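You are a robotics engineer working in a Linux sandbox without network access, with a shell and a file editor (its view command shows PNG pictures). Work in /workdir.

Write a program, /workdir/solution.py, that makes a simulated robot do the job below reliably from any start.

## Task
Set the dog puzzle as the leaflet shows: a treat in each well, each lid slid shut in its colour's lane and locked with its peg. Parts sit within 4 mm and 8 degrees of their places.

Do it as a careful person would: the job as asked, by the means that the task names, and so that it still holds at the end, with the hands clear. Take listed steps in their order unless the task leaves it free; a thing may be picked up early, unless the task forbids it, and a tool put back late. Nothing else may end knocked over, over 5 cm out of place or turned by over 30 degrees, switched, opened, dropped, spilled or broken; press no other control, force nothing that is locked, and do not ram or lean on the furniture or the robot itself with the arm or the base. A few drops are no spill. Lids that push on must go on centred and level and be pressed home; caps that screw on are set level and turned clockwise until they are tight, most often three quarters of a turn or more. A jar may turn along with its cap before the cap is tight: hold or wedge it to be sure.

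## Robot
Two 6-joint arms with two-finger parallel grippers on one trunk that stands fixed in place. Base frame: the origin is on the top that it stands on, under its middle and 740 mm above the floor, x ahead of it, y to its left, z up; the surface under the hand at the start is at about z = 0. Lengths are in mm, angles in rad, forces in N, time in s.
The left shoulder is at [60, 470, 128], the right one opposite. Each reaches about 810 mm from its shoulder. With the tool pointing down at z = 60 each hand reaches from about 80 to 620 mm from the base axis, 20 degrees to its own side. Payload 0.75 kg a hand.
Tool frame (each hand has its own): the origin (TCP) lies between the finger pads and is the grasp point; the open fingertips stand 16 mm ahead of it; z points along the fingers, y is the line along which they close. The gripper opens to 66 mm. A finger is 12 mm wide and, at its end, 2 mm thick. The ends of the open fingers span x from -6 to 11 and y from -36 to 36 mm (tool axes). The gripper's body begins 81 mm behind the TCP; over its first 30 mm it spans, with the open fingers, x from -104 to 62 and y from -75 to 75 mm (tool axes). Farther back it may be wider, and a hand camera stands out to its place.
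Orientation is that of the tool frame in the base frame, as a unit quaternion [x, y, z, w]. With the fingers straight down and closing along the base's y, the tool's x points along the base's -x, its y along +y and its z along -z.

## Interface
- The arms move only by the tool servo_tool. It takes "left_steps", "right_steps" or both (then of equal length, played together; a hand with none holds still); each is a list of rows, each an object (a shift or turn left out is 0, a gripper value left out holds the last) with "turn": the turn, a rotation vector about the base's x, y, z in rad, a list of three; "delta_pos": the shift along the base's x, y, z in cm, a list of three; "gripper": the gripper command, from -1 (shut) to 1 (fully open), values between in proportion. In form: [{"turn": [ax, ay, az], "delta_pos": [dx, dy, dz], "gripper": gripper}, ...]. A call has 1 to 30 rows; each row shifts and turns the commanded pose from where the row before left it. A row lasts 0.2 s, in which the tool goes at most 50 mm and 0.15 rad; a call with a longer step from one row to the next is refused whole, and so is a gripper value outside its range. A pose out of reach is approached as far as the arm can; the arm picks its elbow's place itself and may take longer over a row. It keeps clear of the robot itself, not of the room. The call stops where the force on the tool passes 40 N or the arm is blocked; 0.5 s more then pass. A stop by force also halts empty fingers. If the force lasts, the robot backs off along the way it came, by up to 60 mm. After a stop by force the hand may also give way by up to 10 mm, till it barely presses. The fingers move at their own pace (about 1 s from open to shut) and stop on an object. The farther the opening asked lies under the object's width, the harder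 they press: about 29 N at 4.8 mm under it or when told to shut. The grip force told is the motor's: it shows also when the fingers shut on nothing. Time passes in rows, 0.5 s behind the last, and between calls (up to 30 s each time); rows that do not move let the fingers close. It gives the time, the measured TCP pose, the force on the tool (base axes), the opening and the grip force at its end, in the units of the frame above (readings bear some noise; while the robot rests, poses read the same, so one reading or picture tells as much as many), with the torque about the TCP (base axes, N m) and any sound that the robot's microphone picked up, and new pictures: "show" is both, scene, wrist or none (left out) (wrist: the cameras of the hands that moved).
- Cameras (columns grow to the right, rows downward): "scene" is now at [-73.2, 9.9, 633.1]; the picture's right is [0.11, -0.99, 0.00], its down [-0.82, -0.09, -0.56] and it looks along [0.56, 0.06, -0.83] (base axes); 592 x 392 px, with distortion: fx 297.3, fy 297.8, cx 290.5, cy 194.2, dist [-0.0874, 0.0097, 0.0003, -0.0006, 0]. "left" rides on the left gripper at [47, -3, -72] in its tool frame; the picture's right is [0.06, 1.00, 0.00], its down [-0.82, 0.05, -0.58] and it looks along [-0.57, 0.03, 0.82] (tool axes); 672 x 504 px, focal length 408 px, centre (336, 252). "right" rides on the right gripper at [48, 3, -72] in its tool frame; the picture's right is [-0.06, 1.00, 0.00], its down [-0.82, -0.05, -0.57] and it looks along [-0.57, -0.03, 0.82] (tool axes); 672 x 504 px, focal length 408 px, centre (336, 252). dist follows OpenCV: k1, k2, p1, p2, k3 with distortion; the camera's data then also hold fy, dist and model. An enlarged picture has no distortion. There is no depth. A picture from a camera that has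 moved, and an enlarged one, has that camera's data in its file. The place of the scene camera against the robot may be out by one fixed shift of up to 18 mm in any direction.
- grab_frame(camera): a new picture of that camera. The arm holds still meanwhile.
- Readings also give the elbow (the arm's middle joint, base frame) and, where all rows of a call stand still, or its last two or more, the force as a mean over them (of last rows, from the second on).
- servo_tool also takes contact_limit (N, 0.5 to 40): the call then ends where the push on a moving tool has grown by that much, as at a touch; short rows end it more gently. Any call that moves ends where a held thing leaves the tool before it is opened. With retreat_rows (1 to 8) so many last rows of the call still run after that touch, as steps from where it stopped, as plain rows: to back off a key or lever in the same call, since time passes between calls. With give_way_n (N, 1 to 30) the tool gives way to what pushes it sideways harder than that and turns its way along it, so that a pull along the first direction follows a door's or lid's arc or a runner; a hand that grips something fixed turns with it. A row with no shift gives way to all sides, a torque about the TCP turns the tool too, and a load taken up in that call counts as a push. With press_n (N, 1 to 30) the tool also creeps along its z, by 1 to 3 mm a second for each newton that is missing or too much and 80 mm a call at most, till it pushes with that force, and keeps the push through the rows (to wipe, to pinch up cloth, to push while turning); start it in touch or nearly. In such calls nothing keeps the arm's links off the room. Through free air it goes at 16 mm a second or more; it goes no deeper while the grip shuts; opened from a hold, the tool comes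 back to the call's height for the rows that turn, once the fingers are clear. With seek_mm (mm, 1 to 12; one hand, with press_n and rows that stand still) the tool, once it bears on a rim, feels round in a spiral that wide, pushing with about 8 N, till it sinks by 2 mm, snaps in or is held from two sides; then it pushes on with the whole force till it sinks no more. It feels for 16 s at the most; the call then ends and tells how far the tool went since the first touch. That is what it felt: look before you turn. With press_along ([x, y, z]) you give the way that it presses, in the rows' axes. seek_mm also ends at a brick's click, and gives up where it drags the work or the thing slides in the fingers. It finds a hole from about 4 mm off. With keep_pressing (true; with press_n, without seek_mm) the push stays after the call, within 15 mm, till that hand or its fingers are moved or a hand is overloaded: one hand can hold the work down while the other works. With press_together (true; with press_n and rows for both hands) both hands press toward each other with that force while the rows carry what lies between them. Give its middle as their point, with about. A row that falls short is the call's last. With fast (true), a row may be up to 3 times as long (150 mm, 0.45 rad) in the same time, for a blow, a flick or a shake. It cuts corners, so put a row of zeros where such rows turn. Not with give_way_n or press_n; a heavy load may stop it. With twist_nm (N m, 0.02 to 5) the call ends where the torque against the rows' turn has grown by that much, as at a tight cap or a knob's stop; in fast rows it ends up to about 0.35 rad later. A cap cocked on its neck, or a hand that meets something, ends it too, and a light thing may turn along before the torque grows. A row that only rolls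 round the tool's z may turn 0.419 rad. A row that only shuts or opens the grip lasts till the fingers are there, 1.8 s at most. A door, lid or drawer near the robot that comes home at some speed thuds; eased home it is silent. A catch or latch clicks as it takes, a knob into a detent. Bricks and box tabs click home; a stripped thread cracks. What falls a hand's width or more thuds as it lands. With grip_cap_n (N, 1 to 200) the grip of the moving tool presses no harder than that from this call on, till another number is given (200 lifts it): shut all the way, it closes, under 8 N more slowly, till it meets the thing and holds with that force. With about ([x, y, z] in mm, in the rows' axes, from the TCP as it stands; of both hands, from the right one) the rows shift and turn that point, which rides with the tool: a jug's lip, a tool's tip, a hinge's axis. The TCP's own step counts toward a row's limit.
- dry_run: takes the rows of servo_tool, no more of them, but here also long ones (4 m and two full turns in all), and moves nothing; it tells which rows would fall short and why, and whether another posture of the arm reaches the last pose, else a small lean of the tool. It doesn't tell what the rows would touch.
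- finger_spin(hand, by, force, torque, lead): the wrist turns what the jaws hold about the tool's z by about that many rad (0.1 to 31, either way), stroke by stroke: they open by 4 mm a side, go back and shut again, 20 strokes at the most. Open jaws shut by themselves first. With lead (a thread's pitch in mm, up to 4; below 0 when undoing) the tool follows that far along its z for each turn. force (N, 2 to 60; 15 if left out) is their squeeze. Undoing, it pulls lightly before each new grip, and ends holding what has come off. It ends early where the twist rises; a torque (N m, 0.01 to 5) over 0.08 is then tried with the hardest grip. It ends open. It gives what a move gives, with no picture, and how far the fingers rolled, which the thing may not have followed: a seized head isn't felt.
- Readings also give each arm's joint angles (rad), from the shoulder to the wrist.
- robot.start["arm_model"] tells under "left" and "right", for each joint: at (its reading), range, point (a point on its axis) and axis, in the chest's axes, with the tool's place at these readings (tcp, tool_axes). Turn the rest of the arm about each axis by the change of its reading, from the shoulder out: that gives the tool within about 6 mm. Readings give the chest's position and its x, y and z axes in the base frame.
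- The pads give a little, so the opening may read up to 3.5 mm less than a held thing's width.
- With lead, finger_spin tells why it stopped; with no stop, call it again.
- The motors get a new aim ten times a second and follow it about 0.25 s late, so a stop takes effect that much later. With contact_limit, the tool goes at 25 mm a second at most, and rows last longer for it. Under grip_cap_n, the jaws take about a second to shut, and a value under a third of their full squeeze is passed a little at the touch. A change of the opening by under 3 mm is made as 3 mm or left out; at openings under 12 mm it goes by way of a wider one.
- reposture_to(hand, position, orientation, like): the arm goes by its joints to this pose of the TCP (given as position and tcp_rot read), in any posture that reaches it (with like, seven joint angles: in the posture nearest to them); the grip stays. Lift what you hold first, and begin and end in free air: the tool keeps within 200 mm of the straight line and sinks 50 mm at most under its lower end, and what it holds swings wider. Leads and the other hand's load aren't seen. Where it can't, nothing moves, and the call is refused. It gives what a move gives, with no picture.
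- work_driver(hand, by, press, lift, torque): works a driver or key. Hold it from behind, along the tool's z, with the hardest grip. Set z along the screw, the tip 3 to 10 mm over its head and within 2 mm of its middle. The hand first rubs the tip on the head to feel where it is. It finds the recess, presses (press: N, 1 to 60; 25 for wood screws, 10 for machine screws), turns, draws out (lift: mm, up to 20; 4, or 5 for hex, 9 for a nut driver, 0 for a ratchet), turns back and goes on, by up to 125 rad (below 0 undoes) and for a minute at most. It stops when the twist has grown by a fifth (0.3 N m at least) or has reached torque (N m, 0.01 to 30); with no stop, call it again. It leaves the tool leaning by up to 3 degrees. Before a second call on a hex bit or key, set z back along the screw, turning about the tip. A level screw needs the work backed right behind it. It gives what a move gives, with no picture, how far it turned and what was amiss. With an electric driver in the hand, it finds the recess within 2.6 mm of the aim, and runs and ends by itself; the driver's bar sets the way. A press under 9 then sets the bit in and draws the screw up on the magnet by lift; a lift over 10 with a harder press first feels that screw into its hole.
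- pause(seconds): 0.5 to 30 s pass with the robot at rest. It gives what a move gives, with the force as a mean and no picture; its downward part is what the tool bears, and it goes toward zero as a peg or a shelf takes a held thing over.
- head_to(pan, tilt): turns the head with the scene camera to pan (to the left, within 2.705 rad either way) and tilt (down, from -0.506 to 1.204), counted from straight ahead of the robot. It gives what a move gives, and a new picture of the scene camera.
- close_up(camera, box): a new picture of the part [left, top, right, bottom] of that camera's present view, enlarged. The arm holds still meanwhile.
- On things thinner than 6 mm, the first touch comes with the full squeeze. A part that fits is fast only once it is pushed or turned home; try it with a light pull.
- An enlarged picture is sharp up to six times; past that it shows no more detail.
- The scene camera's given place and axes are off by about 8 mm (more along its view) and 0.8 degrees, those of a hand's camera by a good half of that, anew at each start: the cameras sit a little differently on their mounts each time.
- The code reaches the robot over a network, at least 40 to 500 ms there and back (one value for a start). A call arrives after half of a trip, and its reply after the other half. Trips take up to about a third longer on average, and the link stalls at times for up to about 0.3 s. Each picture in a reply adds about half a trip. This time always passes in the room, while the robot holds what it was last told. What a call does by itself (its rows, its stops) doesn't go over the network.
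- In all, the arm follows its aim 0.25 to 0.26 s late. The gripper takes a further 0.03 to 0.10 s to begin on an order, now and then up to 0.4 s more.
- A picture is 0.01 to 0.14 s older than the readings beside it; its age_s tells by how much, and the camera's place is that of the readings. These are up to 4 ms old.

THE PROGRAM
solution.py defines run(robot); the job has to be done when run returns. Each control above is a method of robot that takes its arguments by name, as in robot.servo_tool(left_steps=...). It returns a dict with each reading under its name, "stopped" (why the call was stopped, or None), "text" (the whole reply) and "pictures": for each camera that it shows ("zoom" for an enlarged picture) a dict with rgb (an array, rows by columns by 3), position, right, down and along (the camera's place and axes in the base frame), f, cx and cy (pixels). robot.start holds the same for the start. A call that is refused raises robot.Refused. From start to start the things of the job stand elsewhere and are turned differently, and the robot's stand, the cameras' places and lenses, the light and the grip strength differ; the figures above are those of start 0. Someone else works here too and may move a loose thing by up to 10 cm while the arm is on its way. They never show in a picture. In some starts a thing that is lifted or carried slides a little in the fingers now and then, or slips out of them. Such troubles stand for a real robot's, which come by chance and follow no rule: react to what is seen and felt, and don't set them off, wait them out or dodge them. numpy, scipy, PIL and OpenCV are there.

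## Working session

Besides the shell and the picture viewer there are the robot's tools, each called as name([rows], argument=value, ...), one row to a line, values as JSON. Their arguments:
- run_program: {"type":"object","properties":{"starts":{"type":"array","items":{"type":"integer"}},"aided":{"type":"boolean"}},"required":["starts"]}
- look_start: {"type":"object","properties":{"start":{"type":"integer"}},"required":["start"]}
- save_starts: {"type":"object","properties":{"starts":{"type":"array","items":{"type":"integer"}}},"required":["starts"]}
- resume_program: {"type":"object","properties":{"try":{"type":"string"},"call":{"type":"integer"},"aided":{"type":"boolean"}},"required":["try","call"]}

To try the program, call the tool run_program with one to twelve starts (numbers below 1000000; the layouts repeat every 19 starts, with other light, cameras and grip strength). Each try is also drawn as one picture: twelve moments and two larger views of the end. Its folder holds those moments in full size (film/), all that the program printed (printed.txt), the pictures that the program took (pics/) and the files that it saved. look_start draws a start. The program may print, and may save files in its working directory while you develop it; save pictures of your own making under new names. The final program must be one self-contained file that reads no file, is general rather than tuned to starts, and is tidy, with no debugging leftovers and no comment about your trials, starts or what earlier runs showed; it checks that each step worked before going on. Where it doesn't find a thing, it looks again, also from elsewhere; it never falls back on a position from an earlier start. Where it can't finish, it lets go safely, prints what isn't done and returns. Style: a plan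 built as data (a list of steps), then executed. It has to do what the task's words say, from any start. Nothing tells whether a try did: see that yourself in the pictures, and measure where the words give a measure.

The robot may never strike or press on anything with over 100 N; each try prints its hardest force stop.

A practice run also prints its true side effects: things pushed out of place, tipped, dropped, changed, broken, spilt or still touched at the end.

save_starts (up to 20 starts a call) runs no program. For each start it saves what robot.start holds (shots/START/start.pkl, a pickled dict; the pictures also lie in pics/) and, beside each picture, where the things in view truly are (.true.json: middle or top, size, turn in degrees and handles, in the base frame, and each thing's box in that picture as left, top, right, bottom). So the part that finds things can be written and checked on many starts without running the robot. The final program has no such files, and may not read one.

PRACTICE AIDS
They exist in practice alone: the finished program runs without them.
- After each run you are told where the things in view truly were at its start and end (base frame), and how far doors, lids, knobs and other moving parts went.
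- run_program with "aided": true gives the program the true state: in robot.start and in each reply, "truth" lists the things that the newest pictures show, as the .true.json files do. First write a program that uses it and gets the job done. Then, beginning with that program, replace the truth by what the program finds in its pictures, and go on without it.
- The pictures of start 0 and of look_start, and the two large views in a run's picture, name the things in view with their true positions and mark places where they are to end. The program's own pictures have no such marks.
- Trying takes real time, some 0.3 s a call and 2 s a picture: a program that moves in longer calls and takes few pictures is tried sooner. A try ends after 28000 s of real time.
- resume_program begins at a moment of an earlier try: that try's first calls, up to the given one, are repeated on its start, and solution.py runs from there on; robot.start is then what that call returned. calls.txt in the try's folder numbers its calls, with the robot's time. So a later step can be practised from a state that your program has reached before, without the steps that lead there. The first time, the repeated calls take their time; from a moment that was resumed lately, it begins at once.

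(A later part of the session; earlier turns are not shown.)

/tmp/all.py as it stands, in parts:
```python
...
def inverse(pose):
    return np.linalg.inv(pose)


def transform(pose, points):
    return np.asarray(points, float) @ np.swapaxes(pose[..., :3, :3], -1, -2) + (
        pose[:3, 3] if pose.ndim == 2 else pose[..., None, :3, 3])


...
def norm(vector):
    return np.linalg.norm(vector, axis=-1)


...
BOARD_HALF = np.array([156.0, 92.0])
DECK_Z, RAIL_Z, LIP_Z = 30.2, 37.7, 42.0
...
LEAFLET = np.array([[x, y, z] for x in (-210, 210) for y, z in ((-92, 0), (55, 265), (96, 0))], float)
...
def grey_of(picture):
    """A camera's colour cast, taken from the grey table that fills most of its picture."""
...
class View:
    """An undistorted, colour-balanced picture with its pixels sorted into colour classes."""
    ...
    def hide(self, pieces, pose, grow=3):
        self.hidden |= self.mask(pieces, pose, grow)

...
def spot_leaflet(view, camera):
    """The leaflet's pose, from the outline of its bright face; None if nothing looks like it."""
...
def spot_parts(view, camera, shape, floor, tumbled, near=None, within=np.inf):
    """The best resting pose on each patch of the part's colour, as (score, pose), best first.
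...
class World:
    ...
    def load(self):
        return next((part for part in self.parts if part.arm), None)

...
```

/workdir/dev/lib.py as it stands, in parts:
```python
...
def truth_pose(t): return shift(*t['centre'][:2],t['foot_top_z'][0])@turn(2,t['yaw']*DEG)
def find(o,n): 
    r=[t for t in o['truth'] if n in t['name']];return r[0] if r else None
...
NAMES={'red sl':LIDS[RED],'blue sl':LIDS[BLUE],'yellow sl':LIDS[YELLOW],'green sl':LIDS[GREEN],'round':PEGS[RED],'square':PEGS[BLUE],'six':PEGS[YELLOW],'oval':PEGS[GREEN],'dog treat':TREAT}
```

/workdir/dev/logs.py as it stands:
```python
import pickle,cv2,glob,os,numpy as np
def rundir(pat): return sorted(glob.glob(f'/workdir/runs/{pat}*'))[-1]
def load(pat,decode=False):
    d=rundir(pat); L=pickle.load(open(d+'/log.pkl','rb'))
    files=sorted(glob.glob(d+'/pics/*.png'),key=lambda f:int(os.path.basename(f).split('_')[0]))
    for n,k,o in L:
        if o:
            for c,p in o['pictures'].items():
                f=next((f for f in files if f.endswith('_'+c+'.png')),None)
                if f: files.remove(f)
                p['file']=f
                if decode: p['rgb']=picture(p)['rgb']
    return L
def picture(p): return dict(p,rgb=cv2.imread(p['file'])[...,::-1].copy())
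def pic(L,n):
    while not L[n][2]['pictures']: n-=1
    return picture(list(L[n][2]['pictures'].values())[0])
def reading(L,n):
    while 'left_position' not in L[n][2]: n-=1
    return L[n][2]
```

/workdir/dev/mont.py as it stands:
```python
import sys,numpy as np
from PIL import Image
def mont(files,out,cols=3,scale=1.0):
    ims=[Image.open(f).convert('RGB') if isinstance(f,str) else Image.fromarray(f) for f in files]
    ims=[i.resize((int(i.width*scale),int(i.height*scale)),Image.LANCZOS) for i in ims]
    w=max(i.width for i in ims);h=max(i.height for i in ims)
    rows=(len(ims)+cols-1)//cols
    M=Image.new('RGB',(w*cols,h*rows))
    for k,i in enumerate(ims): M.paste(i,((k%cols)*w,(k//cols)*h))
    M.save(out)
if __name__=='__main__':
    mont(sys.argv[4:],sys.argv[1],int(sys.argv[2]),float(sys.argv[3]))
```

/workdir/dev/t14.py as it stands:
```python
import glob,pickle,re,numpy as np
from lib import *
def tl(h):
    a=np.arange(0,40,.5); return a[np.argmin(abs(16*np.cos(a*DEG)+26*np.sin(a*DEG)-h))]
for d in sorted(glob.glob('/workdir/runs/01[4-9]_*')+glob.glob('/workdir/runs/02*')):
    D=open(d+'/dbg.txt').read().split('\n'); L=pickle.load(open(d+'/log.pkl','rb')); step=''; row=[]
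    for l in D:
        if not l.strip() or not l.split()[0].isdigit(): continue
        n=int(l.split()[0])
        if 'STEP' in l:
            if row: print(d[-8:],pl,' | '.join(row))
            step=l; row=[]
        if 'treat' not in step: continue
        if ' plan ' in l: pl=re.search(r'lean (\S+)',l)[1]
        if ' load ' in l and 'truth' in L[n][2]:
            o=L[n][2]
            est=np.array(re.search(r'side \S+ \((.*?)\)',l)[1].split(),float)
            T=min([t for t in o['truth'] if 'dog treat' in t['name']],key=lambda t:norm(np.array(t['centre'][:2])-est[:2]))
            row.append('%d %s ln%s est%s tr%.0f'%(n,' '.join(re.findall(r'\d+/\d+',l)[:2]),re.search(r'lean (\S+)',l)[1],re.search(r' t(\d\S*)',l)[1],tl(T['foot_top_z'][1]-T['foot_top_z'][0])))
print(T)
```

View /workdir/dev/m.png

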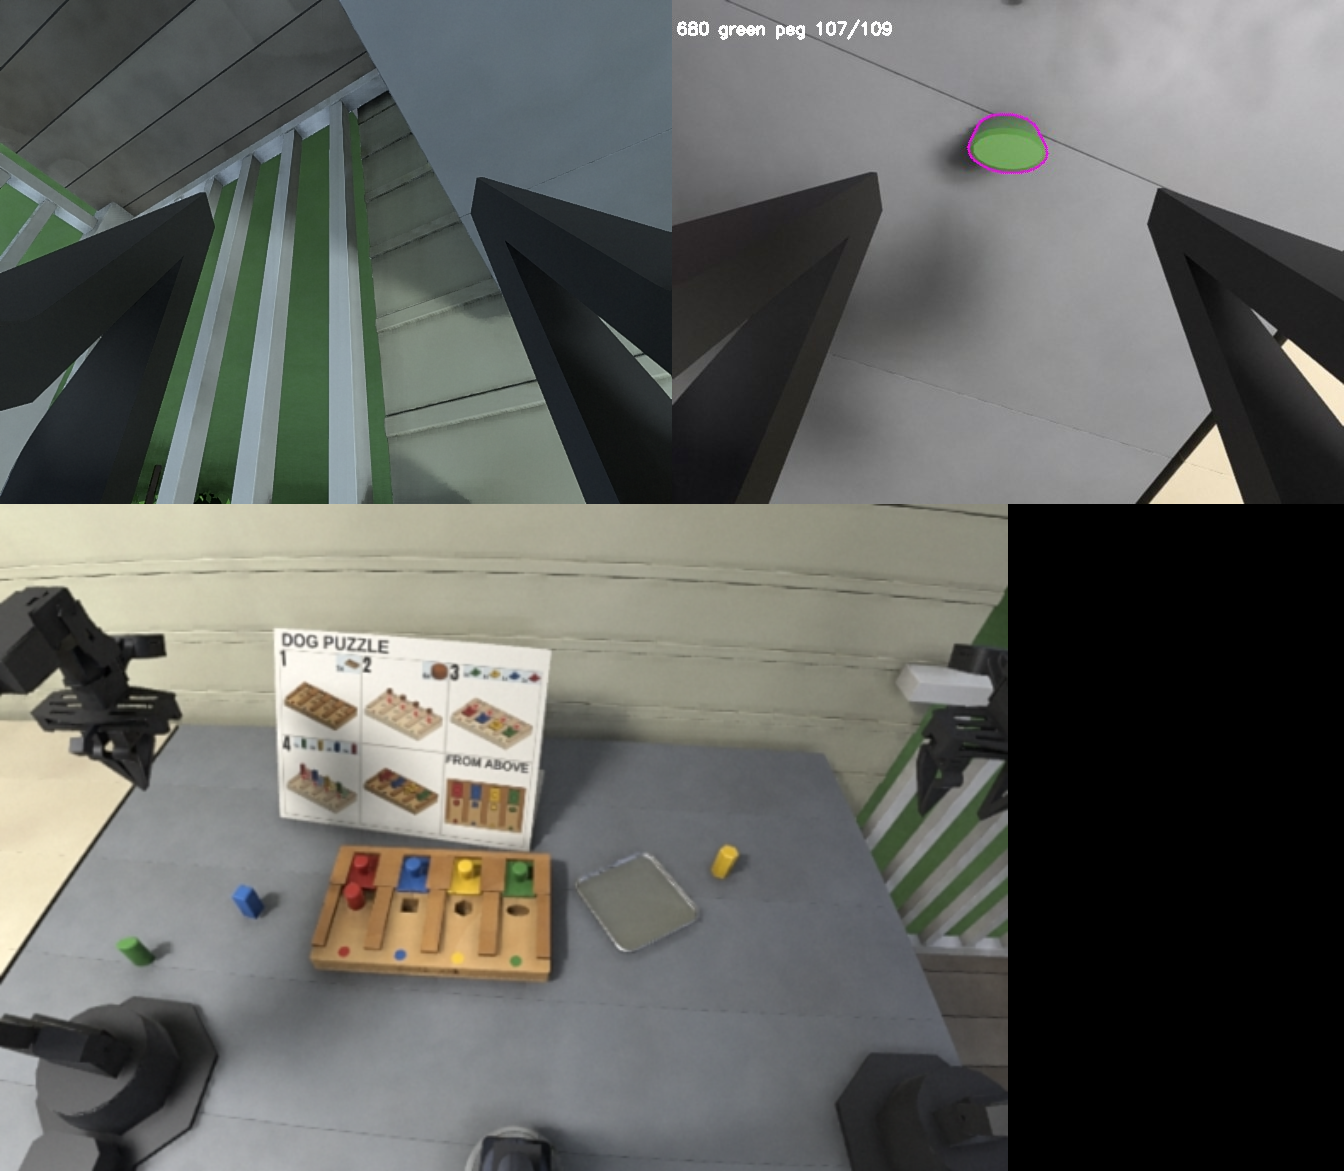

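```bash
cd /workdir/dev; cat > t17.py <<'EOF'
from lib import *
import sys
good=[];bad=[]
for run in sys.argv[1:]:
    L=load(run); grey=None; seen=0
    for n,(a,k,o) in enumerate(L):
        if a not in('head_to','start') or 'truth' not in o: continue
        p=o['pictures']['scene']
        if not p.get('file'): continue
        grey=grey_of(picture(p)) if grey is None else grey
        if a=='start' : continue
        B=find(o,'board')
        if not B: continue
        seen+=1
        if seen%3!=0 and abs(k['pan']-0.08)<.01 and k['tilt']>1: continue
        B=truth_pose(B); v=View(picture(p),grey); cam=v.read
        lf=spot_leaflet(v,cam); t=find(o,'leaflet')
        if t: lf=truth_pose(t)
        if lf is not None: v.hide([LEAFLET],inverse(cam)@lf,2)
        floor=lambda q: DECK_Z+4 if (np.abs(transform(inverse(B),q)[:2])<BOARD_HALF).all() else 0.0
        for key,sh in NAMES.items():
            T=[np.array(t['centre']) for t in o['truth'] if key in t['name']]
            mates=[np.array(t['centre']) for k2,s2 in NAMES.items() if s2.colour==sh.colour for t in o['truth'] if k2 in t['name']]
            for sc,pose in spot_parts(v,cam,sh,floor,False):
                c=transform(pose,sh.middle)
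                if floor(c): continue
                if any(norm(c[:2]-t[:2])<35 for t in T): good.append((sc,str(sh),run[-2:],n))
                elif not any(norm(c[:2]-t[:2])<45 for t in mates) and sc>0.3: bad.append((round(sc,2),str(sh),run[-2:],n,c[:2].round()))
for kind in('treat','lid','peg'):
    s=np.array([g[0] for g in good if kind in g[1]]); print(kind,len(s),np.percentile(s,[0,2,10,50,90]))
print(sorted(good)[:12])
for b in sorted(bad,key=first,reverse=True)[:14]: print(b)
EOF
python t17.py 017_start38 017_start39 018_start58 018_start40 018_start42
```

```text
treat 36 [0.68 0.68 0.72 0.82 0.9 ]
lid 82 [-0.01 -0.    0.71  0.85  0.9 ]
peg 138 [0.14 0.33 0.68 0.85 0.9 ]
[(np.float64(-0.005297869443893433), 'green lid', '40', 127), (np.float64(-0.0021008849143981934), 'green lid', '40', 30), (np.float64(-3.0100345611572266e-05), 'green lid', '40', 231), (np.float64(0.010967403650283813), 'green lid', '40', 234), (np.float64(0.13827641308307648), 'yellow peg', '58', 570), (np.float64(0.2131916731595993), 'yellow peg', '40', 582), (np.float64(0.3137170076370239), 'blue peg', '42', 686), (np.float64(0.3305102586746216), 'blue peg', '39', 644), (np.float64(0.33428627252578735), 'yellow peg', '38', 706), (np.float64(0.6521227359771729), 'green peg', '58', 570), (np.float64(0.6570023894309998), 'green peg', '40', 231), (np.float64(0.6698870658874512), 'green peg', '58', 137)]
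(np.float64(0.83), 'green lid', '39', 521, array([400., 530.]))
(np.float64(0.77), 'green peg', '39', 29, array([ 381., -540.]))
(np.float64(0.77), 'green peg', '39', 346, array([ 381., -541.]))
(np.float64(0.77), 'green peg', '39', 346, array([ 383., -542.]))
(np.float64(0.77), 'green peg', '39', 354, array([ 381., -541.]))
(np.float64(0.77), 'green peg', '39', 354, array([ 383., -542.]))
(np.float64(0.77), 'green peg', '39', 521, array([ 381., -541.]))
(np.float64(0.77), 'green peg', '39', 521, array([ 383., -542.]))
(np.float64(0.77), 'green peg', '39', 808, array([ 381., -540.]))
(np.float64(0.77), 'green peg', '39', 825, array([ 381., -540.]))
(np.float64(0.77), 'green peg', '39', 853, array([ 381., -540.]))
(np.float64(0.77), 'green peg', '39', 870, array([ 382., -542.]))
(np.float64(0.76), 'green peg', '39', 29, array([ 383., -542.]))
(np.float64(0.76), 'green peg', '39', 644, array([ 381., -540.]))
```

```bash
cd /workdir/dev; sed -i "s/runs\/01\[4-9\]_\*/runs\/01[7-9]_*/" t13.py t14.py; python t13.py | grep -v "fin [0-9][0-9]"; python t14.py | cut -c1-140 | tail -32
```

```text
_start38 rel  -0.5   0.9 z24 bounce  -1.3  -0.2 fin 1.9 pad (-0.5 1.4 11.2) lean 11.1 side 0.4 h 17.0 hand 1.2  31.6 -> 31.6 0.0
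_start38 rel  -0.6  -1.1 z23 bounce  -0.9   1.7 fin 1.6 pad (-0.2 0.2 12.9) lean 10.3 side -0.1 h 17.0 hand 1.9  31.6 -> 31.6 0.1
_start38 rel  -0.0  -0.4 z23 bounce  -0.5   0.8 fin 0.7 pad (-1.3 1.4 11.7) lean 1.4 side 0.6 h 16.0 hand 1.3  31.2 -> 31.2 0.2
_start38 rel  -0.0  -1.6 z24 bounce   0.4   0.8 fin 0.9 pad (-0.6 1.0 10.3) lean 1.3 side 0.7 h 16.0 hand 0.3  31.6 -> 31.2 0.0
_start39 rel   0.9   1.0 z24 bounce  -0.2  -0.8 fin 0.7 pad (0.4 0.2 9.8) lean 0.4 side -0.2 h 17.0 hand 0.7  31.5 -> 31.4 0.1
_start39 rel  -0.6  -1.3 z22 bounce  -0.0   0.8 fin 0.8 pad (0.2 -0.4 11.6) lean 0.1 side 0.0 h 17.0 hand 0.6  32.0 -> 31.9 0.0
_start39 rel   1.5   1.0 z23 bounce  -0.8  -1.3 fin 0.8 pad (-0.4 0.2 11.3) lean 0.3 side 0.1 h 17.0 hand 2.0  31.5 -> 31.4 0.0
_start39 rel   0.0  -0.9 z26 bounce  -0.4  -0.0 fin 1.0 pad (-0.6 -0.6 11.3) lean -18.3 side 0.2 h 17.0 hand 0.9  31.5 -> 31.1 0.1
_start40 rel   1.1  -1.0 z24 bounce  -0.7   0.5 fin 0.6 pad (-0.1 -0.1 13.1) lean 1.1 side 0.0 h 16.0 hand 0.5  31.5 -> 31.5 0.1
_start40 rel  -1.2  -1.4 z25 bounce  -0.2   1.8 fin 1.5 pad (-0.1 -0.5 10.9) lean 0.4 side 0.3 h 16.0 hand 0.7  31.6 -> 31.7 0.5
_start40 rel  -0.9   0.1 z23 bounce  -0.8  -0.2 fin 1.7 pad (0.3 -0.5 12.4) lean -5.8 side 0.3 h 17.0 hand 0.5  31.6 -> 31.7 0.1
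_start42 rel   0.3   0.7 z24 bounce  -0.5   0.7 fin 1.4 pad (-0.2 -0.0 10.7) lean 0.9 side 0.1 h 16.0 hand 1.4  32.0 -> 31.6 0.0
_start42 rel   0.5   0.5 z24 bounce   0.3  -0.5 fin 0.8 pad (-0.5 0.3 11.6) lean 0.3 side 0.4 h 17.0 hand 1.2  31.6 -> 31.6 0.0
_start42 rel  -0.1   0.3 z25 bounce  -1.4   0.1 fin 1.6 pad (-0.1 0.4 11.1) lean 0.4 side 0.4 h 16.0 hand 0.6  31.6 -> 31.6 0.1
_start42 rel  -1.4  -1.0 z23 bounce   0.4   0.5 fin 1.2 pad (-0.9 0.2 10.8) lean -17.9 side 0.5 h 16.0 hand 1.5  31.6 -> 31.6 0.1
_start58 rel  -0.1   1.9 z24 bounce   0.7  -0.7 fin 1.3 pad (0.3 0.1 10.7) lean 0.8 side -1.1 h 17.0 hand 1.6  31.4 -> 31.4 0.0
_start58 rel  -0.4   0.0 z23 bounce  -0.3   0.2 fin 0.8 pad (0.1 0.3 11.7) lean -0.7 side -0.3 h 16.0 hand 0.4  31.7 -> 31.7 0.0
_start58 rel  -2.5  -1.4 z21 bounce  -0.1   0.1 fin 2.9 pad (0.1 0.6 11.9) lean -8.8 side -0.5 h 16.0 hand 1.1  31.2 -> 29.0 0.1
_start39 -0 103 92/101 92/101 ln-0.0 est0.6 tr0 | 105 97/101 97/101 ln0.2 est1.1 tr2 | 109 98/101 98/101 ln0.4 est1.0 tr2
_start39 -0 133 93/105 94/105 ln0.4 est0.8 tr0 | 135 104/104 105/105 ln0.8 est3.1 tr4
_start39 -0 161 103/108 104/107 ln-0.1 est0.3 tr2 | 163 102/107 100/107 ln-0.0 est4.3 tr7 | 168 100/108 101/107 ln0.1 est0.7 tr2
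_start39 -0 189 100/104 101/103 ln0.6 est0.8 tr2 | 191 102/103 102/104 ln1.0 est2.1 tr2
_start39 -0 218 90/102 90/102 ln0.1 est0.7 tr2 | 220 84/104 84/104 ln0.2 est1.4 tr2 | 224 76/103 79/103 ln0.3 est0.1 tr2
_start39 -20 248 96/103 97/103 ln-19.7 est0.9 tr2 | 250 92/104 93/103 ln-18.9 est1.9 tr2 | 254 94/103 95/103 ln-18.3 est0.6 tr2
_start40 -0 60 99/104 102/105 ln0.5 est0.4 tr0 | 62 95/104 99/105 ln0.8 est4.2 tr7 | 67 100/104 100/104 ln1.1 est1.1 tr0
_start40 -0 93 100/101 100/101 ln-0.0 est1.0 tr0 | 95 91/101 89/101 ln0.3 est4.0 tr4 | 100 81/101 83/102 ln0.4 est0.4 tr0
_start40 -0 121 103/104 104/105 ln-0.2 est0.4 tr0
_start40 -20 152 50/106 90/108 ln-5.5 est10.4 tr14 | 154 80/108 85/108 ln-5.7 est1.3 tr0 | 159 99/108 97/108 ln-5.8 est0.0 tr2
_start40 -0 182 103/103 103/103 ln0.8 est0.9 tr0 | 184 99/103 99/103 ln1.1 est1.8 tr2
_start40 -10 213 102/103 102/103 ln-9.7 est0.4 tr0 | 215 84/104 85/104 ln-9.3 est2.7 tr2 | 220 100/104 99/105 ln-9.0 est0.8 tr0
_start42 -0 47 100/107 103/108 ln0.5 est1.1 tr2 | 49 105/108 105/109 ln0.9 est1.5 tr2
_start42 -0 80 95/106 97/106 ln-0.2 est0.5 tr2
_start42 -0 124 103/106 105/107 ln0.4 est0.7 tr0 | 126 104/106 102/105 ln0.7 est1.3 tr2 | 131 90/106 90/105 ln0.9 est0.9 tr0
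_start42 -0 152 99/106 100/106 ln0.4 est1.2 tr2 | 154 105/106 105/108 ln0.7 est1.4 tr2
_start42 -0 182 95/104 97/106 ln-0.1 est0.7 tr2 | 184 98/105 99/105 ln0.1 est1.6 tr2 | 189 86/105 86/104 ln0.3 est1.1 tr2
_start42 -0 210 102/105 105/106 ln-0.1 est1.3 tr0 | 212 101/105 103/106 ln0.2 est1.0 tr2
_start42 -0 240 96/104 98/105 ln0.0 est0.6 tr0 | 243 82/105 81/104 ln0.2 est4.3 tr4 | 248 95/103 97/105 ln0.4 est0.4 tr0
_start42 -0 270 103/104 105/105 ln-0.3 est1.1 tr2 | 272 95/105 94/105 ln0.0 est1.0 tr2
_start42 -20 298 97/99 99/99 ln-19.9 est0.4 tr0 | 300 89/99 89/98 ln-19.5 est1.9 tr2
_start42 -20 325 97/104 99/103 ln-19.0 est1.2 tr0 | 327 100/104 101/103 ln-18.4 est1.5 tr2 | 332 90/104 87/103 ln-17.9 est1.5 tr0
_start58 -0 43 93/101 95/102 ln0.6 est0.5 tr0
_start58 -0 66 96/101 100/102 ln0.2 est0.4 tr2 | 69 99/102 98/102 ln0.5 est3.8 tr7 | 74 94/101 94/103 ln0.8 est0.7 tr2
_start58 -0 95 103/103 104/104 ln0.3 est0.5 tr2 | 97 105/105 105/105 ln0.7 est1.3 tr2
_start58 -0 124 98/108 98/107 ln-0.7 est0.3 tr0 | 126 96/107 96/107 ln-0.5 est4.7 tr10 | 131 93/106 96/107 ln-0.4 est0.8 tr0
_start58 -0 155 98/104 100/105 ln0.0 est0.3 tr0 | 157 100/105 95/104 ln0.1 est2.7 tr4
_start58 -0 184 100/106 97/106 ln-0.7 est0.4 tr0 | 186 95/106 97/106 ln-0.7 est4.0 tr4 | 190 97/106 95/106 ln-0.7 est0.4 tr0
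_start58 10 214 99/104 101/104 ln10.2 est1.2 tr2 | 216 97/106 104/107 ln10.4 est1.6 tr2
_start58 -10 243 90/100 100/101 ln-9.6 est0.9 tr0 | 245 95/101 97/102 ln-9.1 est1.6 tr2
_start58 -10 271 88/104 92/103 ln-10.1 est0.6 tr0 | 273 90/103 96/104 ln-9.5 est1.8 tr2 | 278 95/103 98/103 ln-8.8 est1.2 tr0
{'name': 'dog treat', 'centre': [376.0, 16.0, 57.0], 'size': [26.0, 26.0, 16.0], 'yaw': -6.0, 'tilt': 1, 'foot_top_z': [49.0, 65.0]}
```

```bash
cd /workdir; ls; ls src dev; wc -l src/*; cat dev/build.sh
```

```text
dev
pics
runs
shots
solution.py
src
start0
dev:
ba.py
build.sh
cal.pkl
cal1.py
cal2.py
cal3.py
colstat.py
e1.py
e2.py
e3.py
ed.py
exp_cal.py
exp_fric.py
fault.py
fing0.py
fing1.py
harness.py
hook.py
k0.py
k1.py
lib.py
logs.py
m.png
m2.png
m3.png
mont.py
ov.py
ov.txt
ov0.png
ov1.png
ov2.png
ov3.png
ovl.py
parts1.py
rect.py
rep.py
replay.py
show.sh
sub.py
t.py
t1.py
t10.py
t11.py
t12.py
t13.py
t14.py
t15.py
t16.py
t17.py
t2.py
t3.py
t4.py
t5.py
t6.py
t7.py
t8.py
t9.py
t_mc.py
t_plan.py
t_scene.py

src:
00_head.py
10_geometry.py
20_models.py
30_vision.py
35_finding.py
40_arm.py
50_planner.py
60_world.py
70_job.py
   14 src/00_head.py
  145 src/10_geometry.py
  166 src/20_models.py
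  308 src/30_vision.py
   98 src/35_finding.py
  242 src/40_arm.py
  171 src/50_planner.py
  327 src/60_world.py
  445 src/70_job.py
 1916 total
#!/bin/bash
# build.sh [final|fault]
cd /workdir
case "$1" in final) cat src/*.py;; fault) cat src/*.py dev/hook.py dev/fault.py;; *) cat src/*.py dev/hook.py;; esac > solution.py
python -c "import ast;ast.parse(open('/workdir/solution.py').read())" && wc -l solution.py
```

```bash
cd /workdir; cat src/00_head.py src/60_world.py
```

```text
"""Sets the dog puzzle: treats into the wells, lids slid shut in their lanes, pegs into their holes.

Lengths are in mm and angles in rad; a pose is a 4 x 4 matrix. The scene camera finds the things
and a planner picks hand and grasp. The motors' readings are too coarse for the fits, so every
grasp and placement is steered by fitting models of the board and the part to the hand's picture.
"""
from dataclasses import dataclass

import cv2
import numpy as np
from scipy.optimize import least_squares
from scipy.spatial.transform import Rotation


# ---------------------------------------------------------------- what is where

HEAD_POSES = [(0.08, 1.06), (0.7, 1.05), (-0.6, 1.05), (0.08, 0.85)]
SEAT_SPREAD = {"treat": spread([0.01, 0.01, 0.1], [4, 4, 0.3]), "lid": spread([0.01, 0.01, 0.03], [1, 5, 0.5]),
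               "peg": spread([0.02, 0.02, 0.05], [1, 1, 5], shift(z=DECK_Z - FLOOR_Z))}
# The least merit of a fit that counts; a treat is shaded in its well and mirrored in its dish.
SEAT_MERIT = {"treat": 0.42, "lid": 0.55, "peg": 0.65}
LOOSE_MERIT = {"treat": 0.5, "lid": 0.55, "peg": 0.55}
# How far a close look at the board slants toward the wells, first and second: a lid shows its front, a peg its height.
SLANTS = {"treat": (0, 15 * DEG), "lid": (12 * DEG, 35 * DEG), "peg": (-35 * DEG, 35 * DEG)}


@dataclass(eq=False)
class Part:
    """A part is loose at a pose, set at a seat in the board's frame, held, or not found."""
    shape: Shape
    pose: np.ndarray = None
    seat: np.ndarray = None
    arm: Arm = None
    hold: np.ndarray = None     # the pose of the tool that holds it, in the part's frame
    troubles: int = 0           # how often no way to take it was found
    searches: int = 0           # how often it was missed
    place: np.ndarray = None    # where it was last known to be


class World:
    """What the cameras have shown of the table, and the moves that keep clear of it."""

    def __init__(self, robot):
        self.robot = robot
        self.arms = [Arm(robot, side) for side in ("left", "right")]
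        self.parts = [Part(shape) for shape in [TREAT] * 4 + [*LIDS.values(), *PEGS.values()]]
        self.grey = grey_of(robot.start["pictures"]["scene"])
        self.head_error = np.eye(4)
        self.board = self.leaflet = self.dish = None
        self.decoys = []            # places where a closer look did not find what the scene camera had suggested

    def pose_of(self, part):
        return part.pose if part.seat is None else self.board @ part.seat

    def pose_in_hand(self, part):
        return part.arm.pose @ inverse(part.hold)

    def load(self):
        return next((part for part in self.parts if part.arm), None)

    def floor(self, point):
        """The height of what a loose part would rest on at a point."""
        return DECK_Z + 4 if (np.abs(transform(inverse(self.board), point)[:2]) < BOARD_HALF).all() else 0.0

    def solids(self, but=None):
        """All that a hand has to keep clear of."""
        solids = [solid(prism(disc(radius), 0, top, (0, 0)), np.eye(4), 12) for radius, top in ((54, 32), (38, 115), (21, 700))]
        solids += [solid(prism(disc(radius), 0, top, (0, 0)), shift(*arm.kinematics.shoulder[:2]), 5)
                   for arm in self.arms for radius, top in ((110, 20), (78, 185))]
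        if self.leaflet is not None:
            solids.append(solid(LEAFLET, self.leaflet, 14))
        if self.board is not None:
            solids.append(solid(np.minimum(BOARD_CORNERS, [np.inf, np.inf, DECK_Z - 4]), self.board, 2))
            solids += [solid(grid(*box.T), self.board, 1) for box in BOARD.boxes]
        for part in self.parts:
            if part is not but and self.pose_of(part) is not None:
                solids += [solid(piece, self.pose_of(part), 6 if part.seat is None else 2) for piece in part.shape.pieces]
        return solids

    # moves

    def route(self, arm, goal):
        balls, load = hand_balls(WIDE_OPEN), self.load()
        if load and load.arm is arm:
            balls = np.vstack([balls, np.pad(transform(inverse(load.hold), load.shape.corners[::3]), ((0, 0), (0, 1)))])
        return find_route(arm, goal, balls, self.solids())

    def travel(self, arm, goal, opening=None):
        """Takes a hand to a pose in free air, with the other one out of the way."""
        self.park(but=arm)
        arm.follow(self.route(arm, goal), goal, opening)

    def park(self, but=None):
        """Takes the hands out of the way; one that holds a part stays low."""
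        for arm in self.arms:
            home = shift(z=-125 * any(part.arm is arm for part in self.parts)) @ arm.home
            if arm is not but and norm(arm.lack(home)) > 45:
                arm.follow(self.route(arm, home), home)

    # the scene camera

    def scene(self, head_pose):
        self.park()
        view = View(self.robot.head_to(pan=head_pose[0], tilt=head_pose[1])["pictures"]["scene"], self.grey)
        return view, view.read @ self.head_error

    def enlarged(self, view, camera, points):
        pixels = view.project(transform(inverse(camera), points))
        box = np.r_[np.maximum(pixels.min(0) - 14, 0), np.minimum(pixels.max(0) + 14, view.size)]
        return View(self.robot.close_up(camera="scene", box=box.astype(int).tolist())["pictures"]["zoom"], self.grey)

    def sight_board(self, uncertainty):
        """Finds board and leaflet with the scene camera; gives the camera's read pose and the board's pose before it."""
        for head_pose in HEAD_POSES:
            view, camera = self.scene(head_pose)
            leaflet = spot_leaflet(view, camera)
            if leaflet is not None:
                self.leaflet = leaflet
                view.hide([LEAFLET], inverse(camera) @ leaflet, 1)
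            rough = spot_board(view, camera)
            if rough is None:
                continue
            zoom, fits = self.enlarged(view, camera, transform(rough, BOARD_CORNERS)), []
            for pose in inverse(camera) @ rough @ turn(2, np.array([0, np.pi])):
                prior = Prior(pose, spread([uncertainty * DEG] * 2 + [0.1], [30, 30, 15 * uncertainty]))
                fits.append(fit_board(zoom, prior, pose @ turn(2, np.arange(-8, 9, 2) * DEG), 60))
            fit = max(fits, key=lambda fit: fit.matched)
            if fit.share > 0.3:
                return view.read, fit.pose
        raise Setback("the board is not in sight")

    def find_board(self):
        read, seen = self.sight_board(0.3)
        self.board = levelled(read @ self.head_error @ seen, 0)

    def hide_known(self, view, camera, but=None):
        """Masks the leaflet and the parts whose places are known, as far as they could hide or mimic another."""
        sight = inverse(camera)
        if self.leaflet is not None:
            view.hide([LEAFLET], sight @ self.leaflet, 0)
        for part in self.parts:
            sunk = part.shape is TREAT and part.seat is not None and but and but.shape is not TREAT
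            if part is not but and self.pose_of(part) is not None and not sunk:
                view.hide(part.shape.pieces, sight @ self.pose_of(part), 1 + int(view.focal / 150))

    def doubt(self, shape, pose):
        return sum(0.3 for other, place in self.decoys if other is shape and norm(pose[:2, 3] - place) < 25)

    def spot(self, view, camera, missing, tumbled):
        """Gives the missing parts the best of the patches of their colours."""
        self.hide_known(view, camera)
        for colour in sorted({part.shape.colour for part in missing}):
            while wanted := {part.shape: part for part in missing if part.pose is None and part.shape.colour == colour}:
                options = [(score - self.doubt(shape, pose), pose, part) for shape, part in wanted.items()
                           for score, pose in spot_parts(view, camera, shape, self.floor, tumbled and shape is not TREAT)]
                score, pose, part = max(options, key=first, default=(0, None, None))
                if score < 0.3:
                    break
                part.pose = pose
                view.hide(part.shape.pieces, inverse(camera) @ pose, 1 + int(view.focal / 150))

    def find_parts(self, tumbled):
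        """Looks for all loose parts with the scene camera, turning the head for those that it misses."""
        loose = [part for part in self.parts if part.seat is None and not part.arm]
        for part in loose:
            part.pose = None
        for head_pose in HEAD_POSES:
            if missing := [part for part in loose if part.pose is None]:
                self.spot(*self.scene(head_pose), missing, tumbled)
                tumbled = True
        treats = [part.pose for part in loose if part.shape is TREAT and part.pose is not None]
        if len(treats) > (0 if self.dish is None else 3):
            self.dish = np.mean(treats, 0)[:2, 3]

    # the hands' cameras

    def aim_at(self, spot, distance, gaze=-6 * Z):
        """Takes the hand that suits best to where its camera looks at a spot; gives that arm, or None.

        gaze is the way that it should look, and the longer, the more that matters.
        """
        options = []
        for arm in self.arms:
            tools = viewpoints(arm, [spot], distance, self.solids(), 20)
            way = np.abs(arm.joints_for(tools) - arm.joints_for(arm.pose)).max(-1, initial=0)
            sights = unit(spot - (tools @ arm.eye)[:, :3, 3])
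            costs = posture_cost(arm, tools) + mishap_cost(arm, tools) - sights @ gaze + way
            options += [(cost, arm, tool) for cost, tool in zip(costs, tools)]
        _, arm, tool = min(options, key=first, default=(0, None, None))
        if arm:
            self.travel(arm, tool, WIDE_OPEN)
        return arm

    def search(self, part):
        """Looks for a part from nearer by: over the board first, then all over the table."""
        spots = [transform(self.board, [x, 25, DECK_Z]) for x in (-75, 75)]
        middle = spots[0] if part.place is None else part.place
        spots.sort(key=lambda spot: norm(spot - middle))
        if part.searches < 2:
            spots += sorted(grid([40, 220, 400, 560], np.arange(-450, 451, 180), [0]), key=lambda spot: norm(spot - middle))
        part.searches += 1
        for spot in spots:
            arm = self.aim_at(spot, 200 if spot[2] else 270)
            if arm and self.locate(arm, part, shift(*spot), 130 if spot[2] else 220):
                return
        raise Setback(f"the {part.shape} is nowhere to be seen")

    def inspect(self, part):
        """Takes a close look at a part on the board, and another from elsewhere if that does not show it."""
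        last, kind = self.pose_of(part), part.shape.kind
        for slant in SLANTS[kind]:
            gaze = -(self.board @ turn(0, slant))[:3, 2]
            arm = self.aim_at(transform(last, part.shape.middle), 185, 14 * gaze)
            if not arm or self.locate(arm, part, last, 100 if kind == "lid" else 40):
                break
            arm.mishaps.append(arm.goal)
        self.expect(part, last)

    def sight_from(self, arm, tool):
        """The board as a hand that may not be calibrated yet sees it from a pose; None if it does not."""
        self.travel(arm, tool, WIDE_OPEN)
        view, camera = arm.look(), arm.camera
        focus = view.on_level(camera, view.centre - [0, 60], DECK_Z)
        poses = [inverse(camera) @ about(focus, turn(2, yaw * DEG) @ shift(z=z)) @ self.board
                 for yaw, z in grid(np.arange(-15, 16, 3), [-10, 10])]
        expected = inverse(camera) @ self.board
        fit = fit_board(view, Prior(expected, spread(0.1, 20, inverse(expected))), poses, 100)
        return Sighting(arm, arm.kinematics.joints(arm.read), fit) if fit.matched > 130 and fit.share > 0.5 else None

    def calibrate_arms(self):
        """Learns each arm's errors from several views of the board, and the scene camera's from the same board."""
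        read, seen = self.sight_board(1.0)
        self.board = board = levelled(read @ seen, 0)
        self.head_error = inverse(read) @ board @ inverse(seen)
        sightings, misfit = [], 0.0
        for arm in self.arms:
            spots = transform(board, [[x, 0, DECK_Z] for x in (-70, 0, 70)])
            own = []
            for tool in far_apart(arm, viewpoints(arm, spots, 240, self.solids(), 40), 7):
                sighting = self.sight_from(arm, tool)
                errors, pose, worse = calibrate(self.arms, sightings + own + [sighting], board) if sighting else (0, 0, np.inf)
                if worse < misfit + 45:
                    own, misfit, self.board = own + [sighting], worse, pose
                    for each in self.arms:
                        each.errors = errors[each]
                if len(own) == 4:
                    break
            if len(own) < 3:
                raise Setback(f"the {arm.side} hand's views of the board do not agree")
            sightings += own
        read, again = self.sight_board(1.0)
        if norm(difference(levelled(read @ self.head_error @ again, 0), board) * [150, 150, 150, 1, 1, 0]) > 6:
            raise Setback("the board was moved while the arms were measured against it")
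        self.head_error = inverse(read) @ self.board @ inverse(again)

    def watch_board(self, arm, view, near):
        """Refits the board in a hand's picture, most exactly about a point of it."""
        sight, bare = inverse(arm.camera), view.hidden.copy()
        for part in self.parts:
            pose = self.pose_in_hand(part) if part.arm else self.pose_of(part)
            if pose is not None:
                view.hide(part.shape.pieces, sight @ pose, 4)
        expected = sight @ levelled(self.board, 0)
        covariance = spread([0.003, 0.003, 0.03], [6, 6, 1.5], shift(*near))
        fit, *rivals = (fit_edges(view, BOARD.outline, board_rater, pose, Prior(pose, covariance), (14, 10, 7, 4, 3, 2))
                        for pose in expected @ shift(np.array([0, -75, 75])))
        if fit.matched < max(0.4 * fit.expected + 8, *(rival.matched for rival in rivals)):
            raise Setback("the board is not where it was")
        self.board, view.board, view.hidden = arm.camera @ fit.pose, fit.pose, bare

    def watch_load(self, part, view):
        """Refits the held part, which may have slid or swung between the fingers."""
        expected, pads = inverse(part.hold @ part.arm.eye), part.hold @ shift(*PAD)
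        spin = 3 if 2 < part.shape.symmetry < YAWS else 8
        swing, enough = (1.2, 0.68) if part.shape is TREAT else (7, 0.8)    # a squat outline hardly shows a swing
        firm = spread(np.array([0.7, 1.2, 0.7]) * DEG, [1, 0.4, 1], pads) + spread([0, 0, 2 * DEG], 0)
        loose = spread(np.array([1.5, swing, 1.5]) * DEG, [3, 0.6, 3], pads) + spread([0, 0, spin * DEG], 0)
        fits = [fit_part(view, part.shape, [expected], covariance) for covariance in (firm, loose)]
        if max(fit.share for fit in fits) < enough:
            slides = [pads @ shift(x, 0, z) @ turn(1, angle * DEG) @ inverse(pads)
                      for x, z, angle in grid([-4, 0, 4], [-3, 1, 6], [-15, 0, 15])]
            fits += [fit_part(view, part.shape, [expected @ slide], loose) for slide in slides]

        def rank(fit):
            """Only a pose that leaves the part between the fingers counts, and a new one has to be clearly better."""
            pad = transform(inverse(part.arm.eye @ fit.pose), PAD)
            held = (np.abs(pad - part.shape.middle) < part.shape.pieces[-1].max(0) - part.shape.middle + 2).all()
            return held * (fit.share + 0.05 * (fit is fits[0]) + 0.05 * any(fit is near for near in fits[:2]))

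        fit = max(fits, key=rank)
        if rank(fit) > 0.55:
            part.hold = inverse(part.arm.eye @ fit.pose)

    def fit_seated(self, view, shape, near, within):
        """The fit of a part that sits in the board, that far around a point; None if none does."""
        distances, fits = norm((self.board @ shape.seats)[:, :2, 3] - near[:2]).round(), []
        for index in np.argsort(distances, kind="stable")[:np.sum(distances < within)]:
            fits.append(fit_part(view, shape, [view.board @ shape.seats[index]], SEAT_SPREAD[shape.kind]))
            if fits[-1].merit > 0.7:
                break
        return best_fit(fits, SEAT_MERIT[shape.kind])

    def fit_loose(self, view, camera, shape, guess, within):
        """The fit of a part that lies anyhow, that far around a pose; None if none does."""
        spotted = spot_parts(view, camera, shape, self.floor, True, transform(guess, shape.middle), within)
        fits = []
        for pose in [guess] + [pose for score, pose in spotted[:2] if score > 0.3]:
            middle = transform(pose, shape.middle)
            turns, depth = ([0.15, 0.15, 0.2], 5) if self.floor(middle) else ([0.005, 0.005, 0.2], 3)
            covariance = spread(turns, [10, 10, depth], inverse(pose) @ shift(*middle))
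            fits.append(fit_part(view, shape, [inverse(camera) @ pose], covariance))
        return best_fit(fits, LOOSE_MERIT[shape.kind])

    def locate(self, arm, part, guess, within):
        """Looks for a part that is not held, that far around a pose; tells whether it is there."""
        view, shape, near = arm.look(), part.shape, transform(guess, part.shape.middle)
        on_board = self.floor(near) > 0
        if on_board:
            self.watch_board(arm, view, transform(inverse(self.board), near))
        self.hide_known(view, arm.camera, but=part)
        fit = self.fit_seated(view, shape, near, within) if on_board else None
        if not fit or (fit.merit < 0.7 and shape is not TREAT):
            loose = self.fit_loose(view, arm.camera, shape, guess, within)
            fit = loose if loose and (not fit or loose.merit > fit.merit + 0.2) else fit
        part.pose, part.seat = arm.camera @ fit.pose if fit else None, None
        return fit is not None

    def expect(self, part, last):
        """Gives up the step if a look did not find the part near its last pose."""
        part.place = last[:3, 3]
        if self.pose_of(part) is None:
            self.decoys.append((part.shape, last[:2, 3]))
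            raise Setback(f"the {part.shape} is not where it was")

    def watch_part(self, arm, part, within):
        """Refits a part near its last pose."""
        last = self.pose_of(part)
        self.locate(arm, part, last, within)
        self.expect(part, last)
```

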